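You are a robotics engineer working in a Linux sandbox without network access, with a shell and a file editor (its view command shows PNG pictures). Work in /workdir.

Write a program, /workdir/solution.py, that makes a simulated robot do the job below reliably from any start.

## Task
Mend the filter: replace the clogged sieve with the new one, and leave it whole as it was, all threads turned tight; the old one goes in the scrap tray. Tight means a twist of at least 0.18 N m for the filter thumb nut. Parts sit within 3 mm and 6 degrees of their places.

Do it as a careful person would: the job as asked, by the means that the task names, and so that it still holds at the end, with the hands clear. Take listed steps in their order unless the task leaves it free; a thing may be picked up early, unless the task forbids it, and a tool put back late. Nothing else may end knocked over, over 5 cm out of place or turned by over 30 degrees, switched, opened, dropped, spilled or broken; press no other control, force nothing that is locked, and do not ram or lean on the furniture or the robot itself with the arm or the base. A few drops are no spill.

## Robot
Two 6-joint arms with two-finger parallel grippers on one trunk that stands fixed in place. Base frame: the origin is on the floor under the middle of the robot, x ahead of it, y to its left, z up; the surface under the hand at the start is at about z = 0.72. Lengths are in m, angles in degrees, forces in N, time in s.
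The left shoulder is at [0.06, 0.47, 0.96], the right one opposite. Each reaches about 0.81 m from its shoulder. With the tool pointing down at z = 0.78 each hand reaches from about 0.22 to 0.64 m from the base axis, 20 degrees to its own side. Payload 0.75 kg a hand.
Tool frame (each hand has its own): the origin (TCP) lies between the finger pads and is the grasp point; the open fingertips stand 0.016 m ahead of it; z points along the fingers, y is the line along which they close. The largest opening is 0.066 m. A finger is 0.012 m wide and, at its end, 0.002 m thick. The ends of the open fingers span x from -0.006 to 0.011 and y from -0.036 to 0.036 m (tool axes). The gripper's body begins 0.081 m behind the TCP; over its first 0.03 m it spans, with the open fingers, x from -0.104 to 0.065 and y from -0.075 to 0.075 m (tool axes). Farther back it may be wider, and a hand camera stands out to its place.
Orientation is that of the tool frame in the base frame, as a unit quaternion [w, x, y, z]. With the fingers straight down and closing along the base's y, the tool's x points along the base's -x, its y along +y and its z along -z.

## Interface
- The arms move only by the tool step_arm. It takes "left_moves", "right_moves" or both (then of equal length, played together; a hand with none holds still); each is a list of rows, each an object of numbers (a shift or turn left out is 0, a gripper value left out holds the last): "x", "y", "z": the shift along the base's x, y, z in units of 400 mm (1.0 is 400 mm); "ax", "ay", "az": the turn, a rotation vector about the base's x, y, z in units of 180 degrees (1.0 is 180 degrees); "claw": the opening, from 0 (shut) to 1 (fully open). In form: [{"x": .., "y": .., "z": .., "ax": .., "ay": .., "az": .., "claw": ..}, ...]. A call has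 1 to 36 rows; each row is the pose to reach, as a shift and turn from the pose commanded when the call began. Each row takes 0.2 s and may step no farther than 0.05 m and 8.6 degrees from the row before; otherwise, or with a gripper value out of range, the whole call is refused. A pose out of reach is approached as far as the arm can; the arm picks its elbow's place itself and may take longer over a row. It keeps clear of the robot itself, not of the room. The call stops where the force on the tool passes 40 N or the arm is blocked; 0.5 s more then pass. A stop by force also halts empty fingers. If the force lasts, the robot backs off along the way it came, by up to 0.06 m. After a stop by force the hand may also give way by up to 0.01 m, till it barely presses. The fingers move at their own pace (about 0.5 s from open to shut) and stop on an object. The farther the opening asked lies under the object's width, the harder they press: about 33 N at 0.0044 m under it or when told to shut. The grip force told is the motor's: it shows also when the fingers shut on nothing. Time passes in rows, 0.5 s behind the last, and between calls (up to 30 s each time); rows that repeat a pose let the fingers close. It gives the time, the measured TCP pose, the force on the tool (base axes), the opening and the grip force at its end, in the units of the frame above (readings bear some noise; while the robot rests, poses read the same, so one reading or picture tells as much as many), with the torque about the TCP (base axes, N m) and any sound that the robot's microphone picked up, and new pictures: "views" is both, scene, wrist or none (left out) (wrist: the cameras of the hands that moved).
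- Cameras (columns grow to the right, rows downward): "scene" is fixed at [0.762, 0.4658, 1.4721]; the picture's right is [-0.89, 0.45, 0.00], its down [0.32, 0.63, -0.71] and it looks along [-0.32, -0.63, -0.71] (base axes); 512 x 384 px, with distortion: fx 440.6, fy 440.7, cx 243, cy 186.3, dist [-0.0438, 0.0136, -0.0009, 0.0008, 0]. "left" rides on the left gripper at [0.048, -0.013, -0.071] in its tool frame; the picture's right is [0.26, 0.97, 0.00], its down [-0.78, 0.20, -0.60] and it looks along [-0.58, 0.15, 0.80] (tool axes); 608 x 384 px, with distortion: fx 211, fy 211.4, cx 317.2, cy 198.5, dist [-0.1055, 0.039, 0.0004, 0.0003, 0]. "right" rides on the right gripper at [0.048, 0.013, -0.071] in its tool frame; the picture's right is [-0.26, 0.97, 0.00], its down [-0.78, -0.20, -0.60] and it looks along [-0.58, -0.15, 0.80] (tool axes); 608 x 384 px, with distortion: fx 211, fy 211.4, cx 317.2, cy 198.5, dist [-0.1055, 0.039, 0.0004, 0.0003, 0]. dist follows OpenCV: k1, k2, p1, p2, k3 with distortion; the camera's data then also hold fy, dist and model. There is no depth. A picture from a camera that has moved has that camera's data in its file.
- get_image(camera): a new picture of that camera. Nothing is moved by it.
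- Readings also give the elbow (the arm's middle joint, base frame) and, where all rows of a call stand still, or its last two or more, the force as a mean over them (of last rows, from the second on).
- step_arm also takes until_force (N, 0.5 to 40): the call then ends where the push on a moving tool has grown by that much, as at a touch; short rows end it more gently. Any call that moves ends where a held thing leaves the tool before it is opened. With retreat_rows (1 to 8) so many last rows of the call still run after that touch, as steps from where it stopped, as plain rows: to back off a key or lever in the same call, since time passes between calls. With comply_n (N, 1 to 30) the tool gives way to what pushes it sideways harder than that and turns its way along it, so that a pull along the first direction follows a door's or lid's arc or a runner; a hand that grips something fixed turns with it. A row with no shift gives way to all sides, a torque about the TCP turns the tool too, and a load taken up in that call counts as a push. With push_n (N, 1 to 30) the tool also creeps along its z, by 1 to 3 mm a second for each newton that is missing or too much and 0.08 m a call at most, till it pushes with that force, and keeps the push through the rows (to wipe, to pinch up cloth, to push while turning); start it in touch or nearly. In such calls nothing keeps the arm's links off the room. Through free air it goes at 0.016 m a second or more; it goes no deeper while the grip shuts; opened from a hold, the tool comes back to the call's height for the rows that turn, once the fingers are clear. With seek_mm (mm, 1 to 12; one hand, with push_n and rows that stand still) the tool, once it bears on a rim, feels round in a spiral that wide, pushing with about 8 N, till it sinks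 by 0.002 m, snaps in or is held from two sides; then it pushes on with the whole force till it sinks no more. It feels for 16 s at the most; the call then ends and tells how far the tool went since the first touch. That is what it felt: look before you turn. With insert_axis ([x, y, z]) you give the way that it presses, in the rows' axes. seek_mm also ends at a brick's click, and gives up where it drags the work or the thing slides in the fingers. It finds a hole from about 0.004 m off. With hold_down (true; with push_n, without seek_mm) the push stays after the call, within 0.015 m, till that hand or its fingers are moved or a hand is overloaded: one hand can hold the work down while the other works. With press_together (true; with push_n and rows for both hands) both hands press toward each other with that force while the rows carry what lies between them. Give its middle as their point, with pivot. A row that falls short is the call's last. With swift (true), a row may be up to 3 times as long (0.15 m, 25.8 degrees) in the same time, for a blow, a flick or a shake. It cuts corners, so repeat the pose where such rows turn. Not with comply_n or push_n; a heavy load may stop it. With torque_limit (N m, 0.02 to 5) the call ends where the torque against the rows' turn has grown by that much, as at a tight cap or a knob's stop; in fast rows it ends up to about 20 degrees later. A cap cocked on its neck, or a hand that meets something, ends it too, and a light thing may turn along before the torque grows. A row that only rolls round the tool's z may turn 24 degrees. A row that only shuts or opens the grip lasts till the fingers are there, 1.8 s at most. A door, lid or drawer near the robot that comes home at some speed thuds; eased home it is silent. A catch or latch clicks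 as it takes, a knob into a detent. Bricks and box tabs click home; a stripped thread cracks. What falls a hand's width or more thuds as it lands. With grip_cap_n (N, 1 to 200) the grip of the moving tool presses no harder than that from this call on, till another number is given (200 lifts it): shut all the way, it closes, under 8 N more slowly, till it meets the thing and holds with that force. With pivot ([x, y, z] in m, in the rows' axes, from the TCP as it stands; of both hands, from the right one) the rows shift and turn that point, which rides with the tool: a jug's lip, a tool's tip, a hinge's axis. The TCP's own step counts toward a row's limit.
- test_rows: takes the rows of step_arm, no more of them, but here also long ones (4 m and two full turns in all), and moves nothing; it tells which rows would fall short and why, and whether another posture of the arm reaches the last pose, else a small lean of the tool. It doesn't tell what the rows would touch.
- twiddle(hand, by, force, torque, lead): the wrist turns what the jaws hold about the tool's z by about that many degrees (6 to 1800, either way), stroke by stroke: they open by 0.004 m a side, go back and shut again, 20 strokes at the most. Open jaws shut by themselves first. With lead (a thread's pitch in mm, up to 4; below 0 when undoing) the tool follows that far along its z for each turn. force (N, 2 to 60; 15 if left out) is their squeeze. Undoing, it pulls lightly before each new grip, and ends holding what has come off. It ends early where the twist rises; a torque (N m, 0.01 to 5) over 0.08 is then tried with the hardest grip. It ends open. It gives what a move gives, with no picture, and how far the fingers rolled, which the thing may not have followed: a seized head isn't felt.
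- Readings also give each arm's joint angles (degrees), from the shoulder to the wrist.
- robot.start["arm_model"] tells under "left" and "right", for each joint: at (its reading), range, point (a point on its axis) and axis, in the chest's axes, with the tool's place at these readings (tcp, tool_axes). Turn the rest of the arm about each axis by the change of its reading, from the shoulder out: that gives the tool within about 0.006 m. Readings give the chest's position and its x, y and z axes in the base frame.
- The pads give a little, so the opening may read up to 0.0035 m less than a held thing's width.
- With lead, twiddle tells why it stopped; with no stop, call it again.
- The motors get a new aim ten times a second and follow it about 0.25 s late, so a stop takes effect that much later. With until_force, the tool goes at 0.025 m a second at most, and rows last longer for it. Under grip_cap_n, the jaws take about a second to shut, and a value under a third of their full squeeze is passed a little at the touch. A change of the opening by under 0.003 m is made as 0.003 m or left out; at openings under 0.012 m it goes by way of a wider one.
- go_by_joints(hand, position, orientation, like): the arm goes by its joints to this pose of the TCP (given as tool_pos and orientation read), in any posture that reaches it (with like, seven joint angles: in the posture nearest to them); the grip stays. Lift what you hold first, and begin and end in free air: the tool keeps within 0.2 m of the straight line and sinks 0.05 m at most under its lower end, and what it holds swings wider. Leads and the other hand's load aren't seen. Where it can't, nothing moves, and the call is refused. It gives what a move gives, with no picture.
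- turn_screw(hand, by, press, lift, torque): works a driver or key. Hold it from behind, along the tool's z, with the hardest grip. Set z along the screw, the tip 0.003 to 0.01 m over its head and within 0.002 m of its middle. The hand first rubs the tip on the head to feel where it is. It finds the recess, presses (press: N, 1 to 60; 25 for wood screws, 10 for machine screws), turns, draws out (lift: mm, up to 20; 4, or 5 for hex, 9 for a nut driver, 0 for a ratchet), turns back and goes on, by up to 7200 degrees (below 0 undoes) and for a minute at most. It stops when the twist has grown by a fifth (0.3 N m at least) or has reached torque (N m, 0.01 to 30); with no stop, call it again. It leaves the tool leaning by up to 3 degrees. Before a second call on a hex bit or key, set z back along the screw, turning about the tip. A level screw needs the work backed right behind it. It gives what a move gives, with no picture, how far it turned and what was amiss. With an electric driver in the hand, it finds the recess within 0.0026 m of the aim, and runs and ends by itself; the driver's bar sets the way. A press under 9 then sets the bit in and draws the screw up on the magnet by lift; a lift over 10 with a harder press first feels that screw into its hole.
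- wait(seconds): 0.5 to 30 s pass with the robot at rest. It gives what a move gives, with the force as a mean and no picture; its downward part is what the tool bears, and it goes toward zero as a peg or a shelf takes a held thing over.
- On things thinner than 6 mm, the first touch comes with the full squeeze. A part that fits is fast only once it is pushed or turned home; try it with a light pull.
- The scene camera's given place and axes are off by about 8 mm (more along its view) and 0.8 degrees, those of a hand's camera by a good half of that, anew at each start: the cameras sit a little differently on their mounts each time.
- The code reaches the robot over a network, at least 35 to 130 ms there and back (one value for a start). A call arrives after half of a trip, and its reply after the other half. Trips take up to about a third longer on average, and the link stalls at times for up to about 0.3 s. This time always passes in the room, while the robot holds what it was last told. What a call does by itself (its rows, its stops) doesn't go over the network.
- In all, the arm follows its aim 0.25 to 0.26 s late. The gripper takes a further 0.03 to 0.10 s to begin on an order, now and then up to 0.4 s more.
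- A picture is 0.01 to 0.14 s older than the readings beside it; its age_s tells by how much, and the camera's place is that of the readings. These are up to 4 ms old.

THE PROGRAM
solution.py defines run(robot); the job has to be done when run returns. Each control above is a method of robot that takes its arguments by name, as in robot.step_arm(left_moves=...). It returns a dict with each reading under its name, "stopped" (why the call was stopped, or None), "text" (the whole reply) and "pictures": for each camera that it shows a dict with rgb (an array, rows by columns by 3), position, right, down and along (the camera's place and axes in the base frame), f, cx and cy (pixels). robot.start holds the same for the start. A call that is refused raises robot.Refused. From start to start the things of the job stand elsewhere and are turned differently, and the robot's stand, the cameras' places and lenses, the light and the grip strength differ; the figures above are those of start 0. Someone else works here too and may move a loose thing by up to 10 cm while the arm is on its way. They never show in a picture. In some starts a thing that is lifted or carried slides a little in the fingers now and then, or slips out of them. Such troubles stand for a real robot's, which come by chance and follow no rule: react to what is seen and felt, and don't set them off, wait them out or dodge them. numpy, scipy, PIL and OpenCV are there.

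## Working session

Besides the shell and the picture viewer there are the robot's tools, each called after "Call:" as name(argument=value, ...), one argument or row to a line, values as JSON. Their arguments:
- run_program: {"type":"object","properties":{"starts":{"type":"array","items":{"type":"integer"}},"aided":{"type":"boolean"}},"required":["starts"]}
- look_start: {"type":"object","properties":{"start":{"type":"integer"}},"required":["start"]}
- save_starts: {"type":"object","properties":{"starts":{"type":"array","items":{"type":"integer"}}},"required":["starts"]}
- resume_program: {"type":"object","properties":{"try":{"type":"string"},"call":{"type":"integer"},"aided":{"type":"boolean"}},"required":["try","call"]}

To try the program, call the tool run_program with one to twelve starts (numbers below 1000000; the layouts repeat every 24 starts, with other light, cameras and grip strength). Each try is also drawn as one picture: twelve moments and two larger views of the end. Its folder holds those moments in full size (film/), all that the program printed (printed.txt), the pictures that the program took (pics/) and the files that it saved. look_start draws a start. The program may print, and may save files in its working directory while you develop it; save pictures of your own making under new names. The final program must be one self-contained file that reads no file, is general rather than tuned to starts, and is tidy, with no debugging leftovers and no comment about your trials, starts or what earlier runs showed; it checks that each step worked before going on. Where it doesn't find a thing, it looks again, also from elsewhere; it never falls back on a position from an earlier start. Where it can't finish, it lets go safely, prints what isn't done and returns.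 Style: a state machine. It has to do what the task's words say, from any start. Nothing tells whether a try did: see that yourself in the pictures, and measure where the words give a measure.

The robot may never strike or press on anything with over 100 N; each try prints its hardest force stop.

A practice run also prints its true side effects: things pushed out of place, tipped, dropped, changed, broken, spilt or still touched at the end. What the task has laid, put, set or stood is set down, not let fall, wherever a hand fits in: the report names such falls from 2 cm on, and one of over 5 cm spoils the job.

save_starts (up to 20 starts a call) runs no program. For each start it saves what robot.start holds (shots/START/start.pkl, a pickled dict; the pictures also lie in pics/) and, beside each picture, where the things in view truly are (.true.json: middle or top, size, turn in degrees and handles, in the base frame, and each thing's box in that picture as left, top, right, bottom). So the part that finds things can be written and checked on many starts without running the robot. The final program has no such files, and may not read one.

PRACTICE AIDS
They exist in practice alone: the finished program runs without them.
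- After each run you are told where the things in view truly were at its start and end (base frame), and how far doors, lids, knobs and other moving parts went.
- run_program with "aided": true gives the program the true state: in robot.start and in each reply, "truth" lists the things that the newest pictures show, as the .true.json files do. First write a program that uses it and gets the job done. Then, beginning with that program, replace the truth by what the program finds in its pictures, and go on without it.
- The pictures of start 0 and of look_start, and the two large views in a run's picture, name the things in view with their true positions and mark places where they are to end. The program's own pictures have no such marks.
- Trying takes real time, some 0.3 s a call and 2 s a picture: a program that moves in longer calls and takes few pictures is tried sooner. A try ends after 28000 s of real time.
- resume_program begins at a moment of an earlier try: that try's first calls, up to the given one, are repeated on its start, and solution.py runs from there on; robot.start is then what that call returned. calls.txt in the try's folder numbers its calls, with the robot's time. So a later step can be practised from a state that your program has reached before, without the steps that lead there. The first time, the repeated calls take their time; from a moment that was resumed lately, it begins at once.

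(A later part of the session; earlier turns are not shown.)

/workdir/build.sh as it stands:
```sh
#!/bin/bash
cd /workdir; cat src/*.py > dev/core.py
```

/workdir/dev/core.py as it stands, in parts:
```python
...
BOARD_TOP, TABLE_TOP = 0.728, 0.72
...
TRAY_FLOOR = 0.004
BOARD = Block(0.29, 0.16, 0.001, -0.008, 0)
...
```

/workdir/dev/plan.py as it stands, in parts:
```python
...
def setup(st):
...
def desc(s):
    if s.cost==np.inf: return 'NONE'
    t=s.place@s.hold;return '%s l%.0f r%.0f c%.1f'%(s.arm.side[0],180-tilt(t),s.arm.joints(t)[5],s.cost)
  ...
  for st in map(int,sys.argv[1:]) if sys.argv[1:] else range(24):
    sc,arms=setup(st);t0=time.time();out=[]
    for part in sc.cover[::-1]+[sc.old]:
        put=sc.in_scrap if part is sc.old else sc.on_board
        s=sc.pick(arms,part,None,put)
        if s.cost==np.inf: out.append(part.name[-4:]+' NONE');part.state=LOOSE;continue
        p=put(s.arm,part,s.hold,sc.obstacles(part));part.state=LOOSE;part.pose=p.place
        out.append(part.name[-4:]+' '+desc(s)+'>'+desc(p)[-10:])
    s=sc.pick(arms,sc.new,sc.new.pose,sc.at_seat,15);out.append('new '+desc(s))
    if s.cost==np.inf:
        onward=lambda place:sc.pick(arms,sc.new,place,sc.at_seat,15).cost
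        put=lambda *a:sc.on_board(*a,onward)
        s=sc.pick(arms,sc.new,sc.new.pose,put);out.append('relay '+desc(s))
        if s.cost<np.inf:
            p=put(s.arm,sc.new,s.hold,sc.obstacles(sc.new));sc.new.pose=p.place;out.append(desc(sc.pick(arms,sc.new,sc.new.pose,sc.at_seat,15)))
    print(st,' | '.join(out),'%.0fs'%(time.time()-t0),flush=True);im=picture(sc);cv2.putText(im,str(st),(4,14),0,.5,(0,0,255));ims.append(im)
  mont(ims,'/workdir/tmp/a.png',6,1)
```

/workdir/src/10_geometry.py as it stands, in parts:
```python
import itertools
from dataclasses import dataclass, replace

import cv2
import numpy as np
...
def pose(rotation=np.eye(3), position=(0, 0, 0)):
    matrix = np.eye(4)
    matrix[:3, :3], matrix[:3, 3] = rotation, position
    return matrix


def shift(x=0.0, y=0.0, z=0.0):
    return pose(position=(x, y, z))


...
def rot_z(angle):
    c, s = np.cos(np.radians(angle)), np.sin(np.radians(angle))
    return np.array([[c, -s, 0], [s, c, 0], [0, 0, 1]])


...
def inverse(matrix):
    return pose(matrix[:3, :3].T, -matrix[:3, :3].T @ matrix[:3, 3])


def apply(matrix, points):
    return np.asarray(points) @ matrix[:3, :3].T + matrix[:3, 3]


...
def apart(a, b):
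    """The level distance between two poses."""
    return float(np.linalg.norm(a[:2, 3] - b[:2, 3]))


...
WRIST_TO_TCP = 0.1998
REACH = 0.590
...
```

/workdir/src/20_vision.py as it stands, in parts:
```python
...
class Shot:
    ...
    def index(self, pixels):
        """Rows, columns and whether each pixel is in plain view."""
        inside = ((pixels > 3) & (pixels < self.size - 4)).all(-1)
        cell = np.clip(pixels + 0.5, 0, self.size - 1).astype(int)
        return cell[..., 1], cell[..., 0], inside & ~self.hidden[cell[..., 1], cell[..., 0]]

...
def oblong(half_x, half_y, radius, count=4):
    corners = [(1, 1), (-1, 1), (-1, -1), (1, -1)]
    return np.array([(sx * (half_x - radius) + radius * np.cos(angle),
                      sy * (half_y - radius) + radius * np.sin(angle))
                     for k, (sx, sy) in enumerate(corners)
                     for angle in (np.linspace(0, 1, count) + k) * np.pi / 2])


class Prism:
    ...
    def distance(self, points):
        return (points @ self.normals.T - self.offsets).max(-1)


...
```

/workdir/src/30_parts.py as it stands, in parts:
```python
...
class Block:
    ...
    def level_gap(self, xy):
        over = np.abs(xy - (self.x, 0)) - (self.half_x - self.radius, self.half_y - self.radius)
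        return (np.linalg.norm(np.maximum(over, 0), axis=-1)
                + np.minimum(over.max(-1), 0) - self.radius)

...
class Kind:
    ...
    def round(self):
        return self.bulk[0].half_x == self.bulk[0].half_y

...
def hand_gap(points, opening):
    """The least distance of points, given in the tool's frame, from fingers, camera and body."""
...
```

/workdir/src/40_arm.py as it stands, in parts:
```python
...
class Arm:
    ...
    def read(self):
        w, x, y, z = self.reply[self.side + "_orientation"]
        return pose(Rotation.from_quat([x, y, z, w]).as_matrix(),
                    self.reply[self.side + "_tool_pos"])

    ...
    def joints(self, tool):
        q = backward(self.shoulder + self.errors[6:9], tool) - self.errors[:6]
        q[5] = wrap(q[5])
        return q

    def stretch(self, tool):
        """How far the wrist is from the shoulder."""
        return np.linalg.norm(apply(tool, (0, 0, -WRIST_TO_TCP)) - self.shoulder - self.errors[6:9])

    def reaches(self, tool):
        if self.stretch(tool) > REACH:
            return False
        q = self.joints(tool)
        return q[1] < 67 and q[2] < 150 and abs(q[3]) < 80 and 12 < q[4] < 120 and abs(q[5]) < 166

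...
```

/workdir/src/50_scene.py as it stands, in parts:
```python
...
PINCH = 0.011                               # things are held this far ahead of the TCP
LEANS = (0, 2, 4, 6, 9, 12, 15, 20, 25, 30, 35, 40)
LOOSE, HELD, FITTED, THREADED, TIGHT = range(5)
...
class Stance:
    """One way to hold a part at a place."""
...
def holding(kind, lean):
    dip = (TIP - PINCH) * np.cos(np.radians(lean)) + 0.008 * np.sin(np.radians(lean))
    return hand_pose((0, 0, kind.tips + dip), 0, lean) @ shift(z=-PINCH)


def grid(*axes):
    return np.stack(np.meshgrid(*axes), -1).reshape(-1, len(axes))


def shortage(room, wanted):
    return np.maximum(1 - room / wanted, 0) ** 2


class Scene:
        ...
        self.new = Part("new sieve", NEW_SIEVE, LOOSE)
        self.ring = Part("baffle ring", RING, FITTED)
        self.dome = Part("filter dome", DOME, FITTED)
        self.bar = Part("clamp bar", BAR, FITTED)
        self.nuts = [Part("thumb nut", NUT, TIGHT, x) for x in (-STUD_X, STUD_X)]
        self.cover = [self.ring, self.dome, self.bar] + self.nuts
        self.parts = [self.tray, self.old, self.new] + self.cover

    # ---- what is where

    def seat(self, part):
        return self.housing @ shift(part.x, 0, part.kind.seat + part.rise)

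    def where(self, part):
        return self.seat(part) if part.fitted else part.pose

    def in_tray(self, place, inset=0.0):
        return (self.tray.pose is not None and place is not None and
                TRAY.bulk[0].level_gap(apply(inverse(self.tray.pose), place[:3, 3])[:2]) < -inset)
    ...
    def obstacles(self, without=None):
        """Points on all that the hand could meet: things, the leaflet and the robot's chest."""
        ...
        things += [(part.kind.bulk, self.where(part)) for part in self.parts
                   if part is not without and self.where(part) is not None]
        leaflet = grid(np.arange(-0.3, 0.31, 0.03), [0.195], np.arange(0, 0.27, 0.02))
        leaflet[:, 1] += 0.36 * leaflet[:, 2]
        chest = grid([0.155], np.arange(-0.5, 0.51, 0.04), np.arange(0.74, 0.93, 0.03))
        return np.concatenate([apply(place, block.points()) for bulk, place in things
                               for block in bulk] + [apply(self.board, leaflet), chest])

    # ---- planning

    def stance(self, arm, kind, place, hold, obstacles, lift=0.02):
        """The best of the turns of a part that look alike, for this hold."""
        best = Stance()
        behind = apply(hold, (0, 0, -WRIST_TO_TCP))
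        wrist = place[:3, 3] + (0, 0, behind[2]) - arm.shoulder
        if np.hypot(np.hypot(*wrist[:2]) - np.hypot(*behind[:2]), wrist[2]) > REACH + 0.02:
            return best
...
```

```bash
cd /workdir && python3 - <<'E'
p='src/50_scene.py';s=open(p).read()
a=s.index('    # ---- planning')
s=s[:a].rstrip('\n').replace("    # ---- what is where\n\n","")+'''


class Planner:
    """Plans the move of one part through the scene as it stands."""

    def __init__(self, scene, arms, part):
        self.scene, self.arms, self.part, self.kind = scene, arms, part, part.kind
        self.obstacles = scene.obstacles(part)

    def stance(self, arm, place, hold, lift=0.02):
        """The best of the part's turns that look alike, for this hold."""
        best = Stance()
        behind = apply(hold, (0, 0, -WRIST_TO_TCP))
        wrist = place[:3, 3] + (0, 0, behind[2]) - arm.shoulder
        if np.hypot(np.hypot(*wrist[:2]) - np.hypot(*behind[:2]), wrist[2]) > REACH + 0.02:
            return best
        near = self.obstacles[(self.obstacles[:, 2] > place[2, 3] + self.kind.tips - 0.001)
                              & (np.linalg.norm(self.obstacles - place[:3, 3], axis=1) < 0.35)]
        for yaw in range(0, 360, 12 if self.kind.round else 180):
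            turned = place @ pose(rot_z(yaw))
            tool = turned @ hold
            if (arm.reaches(shift(z=lift) @ tool) and arm.reaches(tool)
                    and apply(tool, CAMERA_CORNER)[2] > BOARD_TOP + 0.015):
                gap = hand_gap(apply(inverse(tool), near), self.kind.opening)
                cost = (4 * shortage(gap, 0.02) + abs(arm.joints(tool)[5]) / 180
                        + shortage(REACH - arm.stretch(tool), 0.03))
                if gap > 0.002:
                    best = min(best, Stance(cost, arm, turned, hold))
        return best

    def at_seat(self, arm, hold):
        seat = self.scene.seat(self.part)
        return self.stance(arm, seat, hold, BOARD_TOP + self.kind.gates[0] + 0.006 - seat[2, 3])

    def in_tray(self, arm, hold):
        return self.cheapest(arm, hold, [
            (20 * np.hypot(x, y), self.scene.tray.pose @ shift(x, y, TRAY_FLOOR))
            for x, y in grid([-0.03, 0, 0.03], [-0.02, 0, 0.02])], 0.035)

    def on_board(self, arm, hold):
        return self.cheapest(arm, hold, self.spots, 0.02)

    def cheapest(self, arm, hold, places, lift):
        best = Stance()
        for cost, place in sorted(places, key=lambda entry: entry[0]):
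            if cost + 0.2 > best.cost:
                break
            stance = self.stance(arm, place, hold, lift)
            best = min(best, replace(stance, cost=cost + stance.cost))
        return best

    @cached_property
    def spots(self):
        """Free places on the board, with costs for crowding and for the way on from there."""
        scene, block, found = self.scene, self.kind.bulk[0], []
        goal = scene.tray.pose if self.part is scene.old else scene.seat(self.part)
        goal = scene.housing if goal is None else goal
        receiver = min(self.arms, key=lambda arm: arm.distance(goal))
        xy = grid(np.arange(-0.27, 0.271, 0.015), np.arange(-0.135, 0.136, 0.015))
        low = apply(inverse(scene.board), self.obstacles[self.obstacles[:, 2] < BOARD_TOP + 0.11])
        low = np.unique(np.round(low[:, :2] / 0.005), axis=0) * 0.005
        for yaw in [0] if self.kind.round else range(0, 180, 15):
            turn = rot_z(yaw)[:2, :2]
            outline = oblong(block.half_x, block.half_y, block.radius) @ turn.T
            edges = -BOARD.level_gap(xy[:, None] + outline).max(1)
            rooms = block.level_gap((low - xy[:, None]) @ turn).min(1)
            for (x, y), edge, room in zip(xy, edges, rooms):
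                place = scene.board @ pose(rot_z(yaw), (x, y, 0))
                if edge > 0.008 and room > 0.01:
                    found.append((5 * shortage(room, 0.045) + 3 * shortage(edge, 0.04)
                                  + 6 * apart(place, goal)
                                  + 80 * max(receiver.distance(place) - 0.58, 0), place))
        return found

    def pick(self, put, most_lean=40):
        """The cheapest way to take the part with a hold that also serves `put`."""
        best = Stance()
        for lean, arm in itertools.product(LEANS, self.arms):
            if lean <= most_lean and lean / 4 < best.cost:
                hold = holding(self.kind, lean)
                stance = (self.at_seat(arm, hold) if self.part.fitted
                          else self.stance(arm, self.part.pose, hold))
                if lean / 4 + stance.cost < best.cost:
                    cost = lean / 4 + stance.cost + put(arm, hold).cost
                    best = min(best, replace(stance, cost=cost))
        return best
'''
s=s.replace("LEANS = (","CAMERA_CORNER = (0.08, 0, -0.054)           # the first of the hand to meet the board when it leans\nLEANS = (")
open(p,'w').write(s)
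p='src/40_arm.py';s=open(p).read()
s=s.replace('''    def stretch(self, tool):''','''    def distance(self, place):
        return float(np.linalg.norm(place[:2, 3] - self.shoulder[:2]))

    def stretch(self, tool):''')
open(p,'w').write(s)
p='src/10_geometry.py';s=open(p).read()
s=s.replace("from dataclasses import dataclass, replace\n","from dataclasses import dataclass, replace\nfrom functools import cached_property\n")
open(p,'w').write(s)
p='dev/plan.py';s=open(p).read()
a=s.index("    sc,arms=setup(st);t0");b=s.index("    print(st,' | '")
s=s[:a]+'''    sc,arms=setup(st);t0=time.time();out=[]
    main=min(arms,key=lambda a:a.distance(sc.housing))
    if main.distance(sc.new.pose)>.62:
        P=Planner(sc,arms,sc.new);s=P.pick(P.on_board);p=P.on_board(s.arm,s.hold);sc.new.pose=p.place;out.append('relay '+desc(s))
    for part in sc.cover[::-1]+[sc.old]:
        P=Planner(sc,arms,part);put=P.in_tray if part is sc.old else P.on_board
        s=P.pick(put)
        if s.cost==np.inf: out.append(part.name[-4:]+' NONE');part.state=LOOSE;continue
        p=put(s.arm,s.hold);part.state=LOOSE;part.pose=p.place
        out.append(part.name[-4:]+' '+desc(s))
    P=Planner(sc,arms,sc.new);s=P.pick(P.at_seat,15);out.append('new '+desc(s))
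'''+s[b:]
open(p,'w').write(s)
E
./build.sh; timeout 570 python3 dev/plan.py
```

```text
0 relay l l25 r-7 c7.5 |  nut r l0 r4 c1.4 |  nut r l9 r-5 c4.2 |  bar r l6 r-20 c9.0 | dome r l0 r-6 c4.4 | ring r l0 r-6 c5.9 | ieve r l0 r-6 c0.7 | new r l0 r-4 c0.7 3s
1 relay l l35 r3 c10.8 |  nut r l0 r1 c0.8 |  nut l l6 r-0 c2.8 |  bar r l4 r1 c3.8 | dome r l4 r1 c4.0 | ring r l9 r-52 c8.5 | ieve r l4 r1 c4.0 | new r l2 r-21 c2.4 2s
2 relay l l30 r-6 c9.0 |  nut r l0 r-4 c0.8 |  nut l l0 r1 c1.6 |  bar r l4 r7 c11.4 | dome l l9 r-6 c10.9 | ring r l0 r-5 c13.6 | ieve r l0 r-5 c1.2 | new l l2 r-1 c1.4 2s
3  nut l l0 r9 c1.5 |  nut l l0 r-4 c0.9 |  bar l l0 r62 c1.8 | dome l l0 r14 c1.3 | ring l l0 r14 c2.9 | ieve l l15 r-30 c5.7 | new l l0 r-0 c0.6 2s
4 relay l l30 r7 c9.3 |  nut r l0 r3 c1.4 |  nut r l0 r5 c1.8 |  bar r l0 r-8 c4.1 | dome r l0 r4 c3.7 | ring r l0 r4 c6.2 | ieve r l0 r4 c0.7 | new r l0 r-37 c1.1 4s
5 relay l l35 r11 c11.9 |  nut r l0 r-2 c0.9 |  nut r l2 r-2 c2.1 |  bar r l0 r-2 c3.3 | dome r l0 r-2 c5.2 | ring r l0 r-2 c6.0 | ieve r l0 r-2 c0.7 | new r l0 r-36 c1.0 3s
6 relay l l15 r-4 c6.5 |  nut r l0 r-4 c0.8 |  nut r l6 r-1 c3.7 |  bar r l0 r-14 c5.8 | dome r l0 r-2 c2.9 | ring r l9 r40 c15.2 | ieve r l0 r-2 c0.7 | new r l0 r-35 c0.8 2s
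7  nut l l12 r-12 c4.5 |  nut l l0 r0 c1.2 |  bar l l12 r73 c5.6 | dome l l4 r-5 c2.7 | ring l l4 r20 c5.0 | ieve l l20 r-25 c6.5 | new l l4 r-5 c2.1 2s
8 relay l l12 r2 c13.3 |  nut r l0 r2 c0.9 |  nut l l2 r1 c1.9 |  bar r l0 r23 c2.3 | dome r l0 r-1 c3.5 | ring r l0 r-1 c4.9 | ieve r l0 r-1 c0.7 | new l l9 r14 c3.7 4s
9 relay l l25 r2 c8.3 |  nut r l0 r-3 c0.8 |  nut l l15 r-6 c4.8 |  bar r l2 r9 c7.6 | dome r l0 r-4 c3.3 | ring r l0 r-4 c6.3 | ieve r l0 r-4 c0.9 | new r l0 r-26 c1.0 3s
10 relay l l15 r-6 c10.8 |  nut r l0 r-5 c1.0 |  nut r l0 r-1 c1.1 |  bar r l0 r39 c5.4 | dome r l0 r3 c5.5 | ring r l4 r-10 c9.2 | ieve r l0 r3 c1.3 | new l l4 r4 c2.1 5s
11  nut l l4 r1 c2.3 |  nut l l0 r-1 c0.9 |  bar l l0 r54 c1.8 | dome l l0 r6 c1.5 | ring l l0 r6 c2.8 | ieve l l12 r-37 c5.1 | new l l0 r-3 c0.7 2s
12  nut l l2 r-1 c1.9 |  nut l l0 r-3 c0.9 |  bar l l0 r51 c1.8 | dome l l0 r3 c1.2 | ring l l0 r3 c2.8 | ieve l l9 r-38 c4.2 | new l l0 r-3 c0.7 2s
13 relay l l6 r-1 c3.0 |  nut r l0 r-2 c1.6 |  nut r l0 r-2 c2.3 |  bar r l0 r-2 c4.0 | dome r l9 r-2 c5.9 | ring r l6 r52 c11.0 | ieve r l0 r-2 c1.6 | new r l0 r-0 c0.7 6s
14 relay l l30 r10 c9.2 |  nut r l0 r-1 c1.1 |  nut r l15 r2 c6.0 |  bar r l12 r-14 c12.2 | dome r l0 r1 c2.4 | ring r l0 r1 c6.3 | ieve r l0 r1 c0.7 | new r l0 r6 c0.7 2s
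15  nut l l0 r3 c0.9 |  nut l l0 r2 c0.8 |  bar l l0 r57 c1.8 | dome l l0 r9 c1.5 | ring l l0 r9 c2.9 | ieve l l6 r-31 c3.4 | new l l0 r2 c0.7 2s
16  nut l l0 r4 c1.1 |  nut l l0 r1 c0.8 |  bar l l0 r44 c1.7 | dome l l0 r-4 c1.4 | ring l l0 r-4 c2.8 | ieve l l9 r-47 c4.1 | new l l0 r4 c0.7 2s
17 relay l l25 r9 c8.0 |  nut r l0 r3 c1.0 |  nut r l15 r3 c5.9 |  bar r l0 r3 c3.6 | dome r l0 r3 c4.3 | ring r l0 r3 c6.3 | ieve r l0 r3 c0.7 | new r l0 r-26 c0.9 2s
18 relay l l15 r-4 c5.6 |  nut r l0 r-5 c2.1 |  nut r l15 r7 c6.8 |  bar r l0 r6 c6.5 | dome r l0 r-6 c3.9 | ring r l2 r-6 c10.5 | ieve r l0 r-6 c0.8 | new r l0 r12 c0.8 5s
19 relay l l20 r-8 c6.6 |  nut r l0 r3 c1.4 |  nut r l12 r-7 c4.8 |  bar r l0 r46 c7.0 | dome r l0 r-2 c5.2 | ring r l6 r-2 c11.5 | ieve r l0 r-2 c1.1 | new r l0 r-4 c1.1 2s
20 relay l l12 r6 c10.0 |  nut r l0 r-6 c0.9 |  nut r l0 r3 c1.6 |  bar r l0 r16 c5.2 | dome r l0 r4 c4.9 | ring r l0 r4 c8.7 | ieve r l0 r4 c1.2 | new l l6 r-2 c2.8 5s
21  nut l l9 r-6 c3.7 |  nut l l0 r4 c0.9 |  bar l l0 r47 c2.0 | dome l l0 r-1 c1.2 | ring l l0 r-1 c2.8 | ieve l l15 r-47 c5.6 | new l l0 r-3 c0.7 2s
22 relay l l25 r4 c12.6 |  nut r l0 r-5 c0.9 |  nut r l0 r-4 c1.2 |  bar r l0 r-5 c2.2 | dome r l0 r-5 c2.8 | ring r l0 r-5 c6.5 | ieve r l0 r-5 c0.8 | new r l12 r-13 c5.0 4s
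23 relay l l25 r3 c7.5 |  nut r l0 r-3 c0.9 |  nut l l6 r0 c3.3 |  bar l l4 r-79 c9.6 | dome l l2 r7 c3.6 | ring l l0 r-29 c7.1 | ieve r l0 r6 c1.6 | new l l0 r5 c1.2 4s
```

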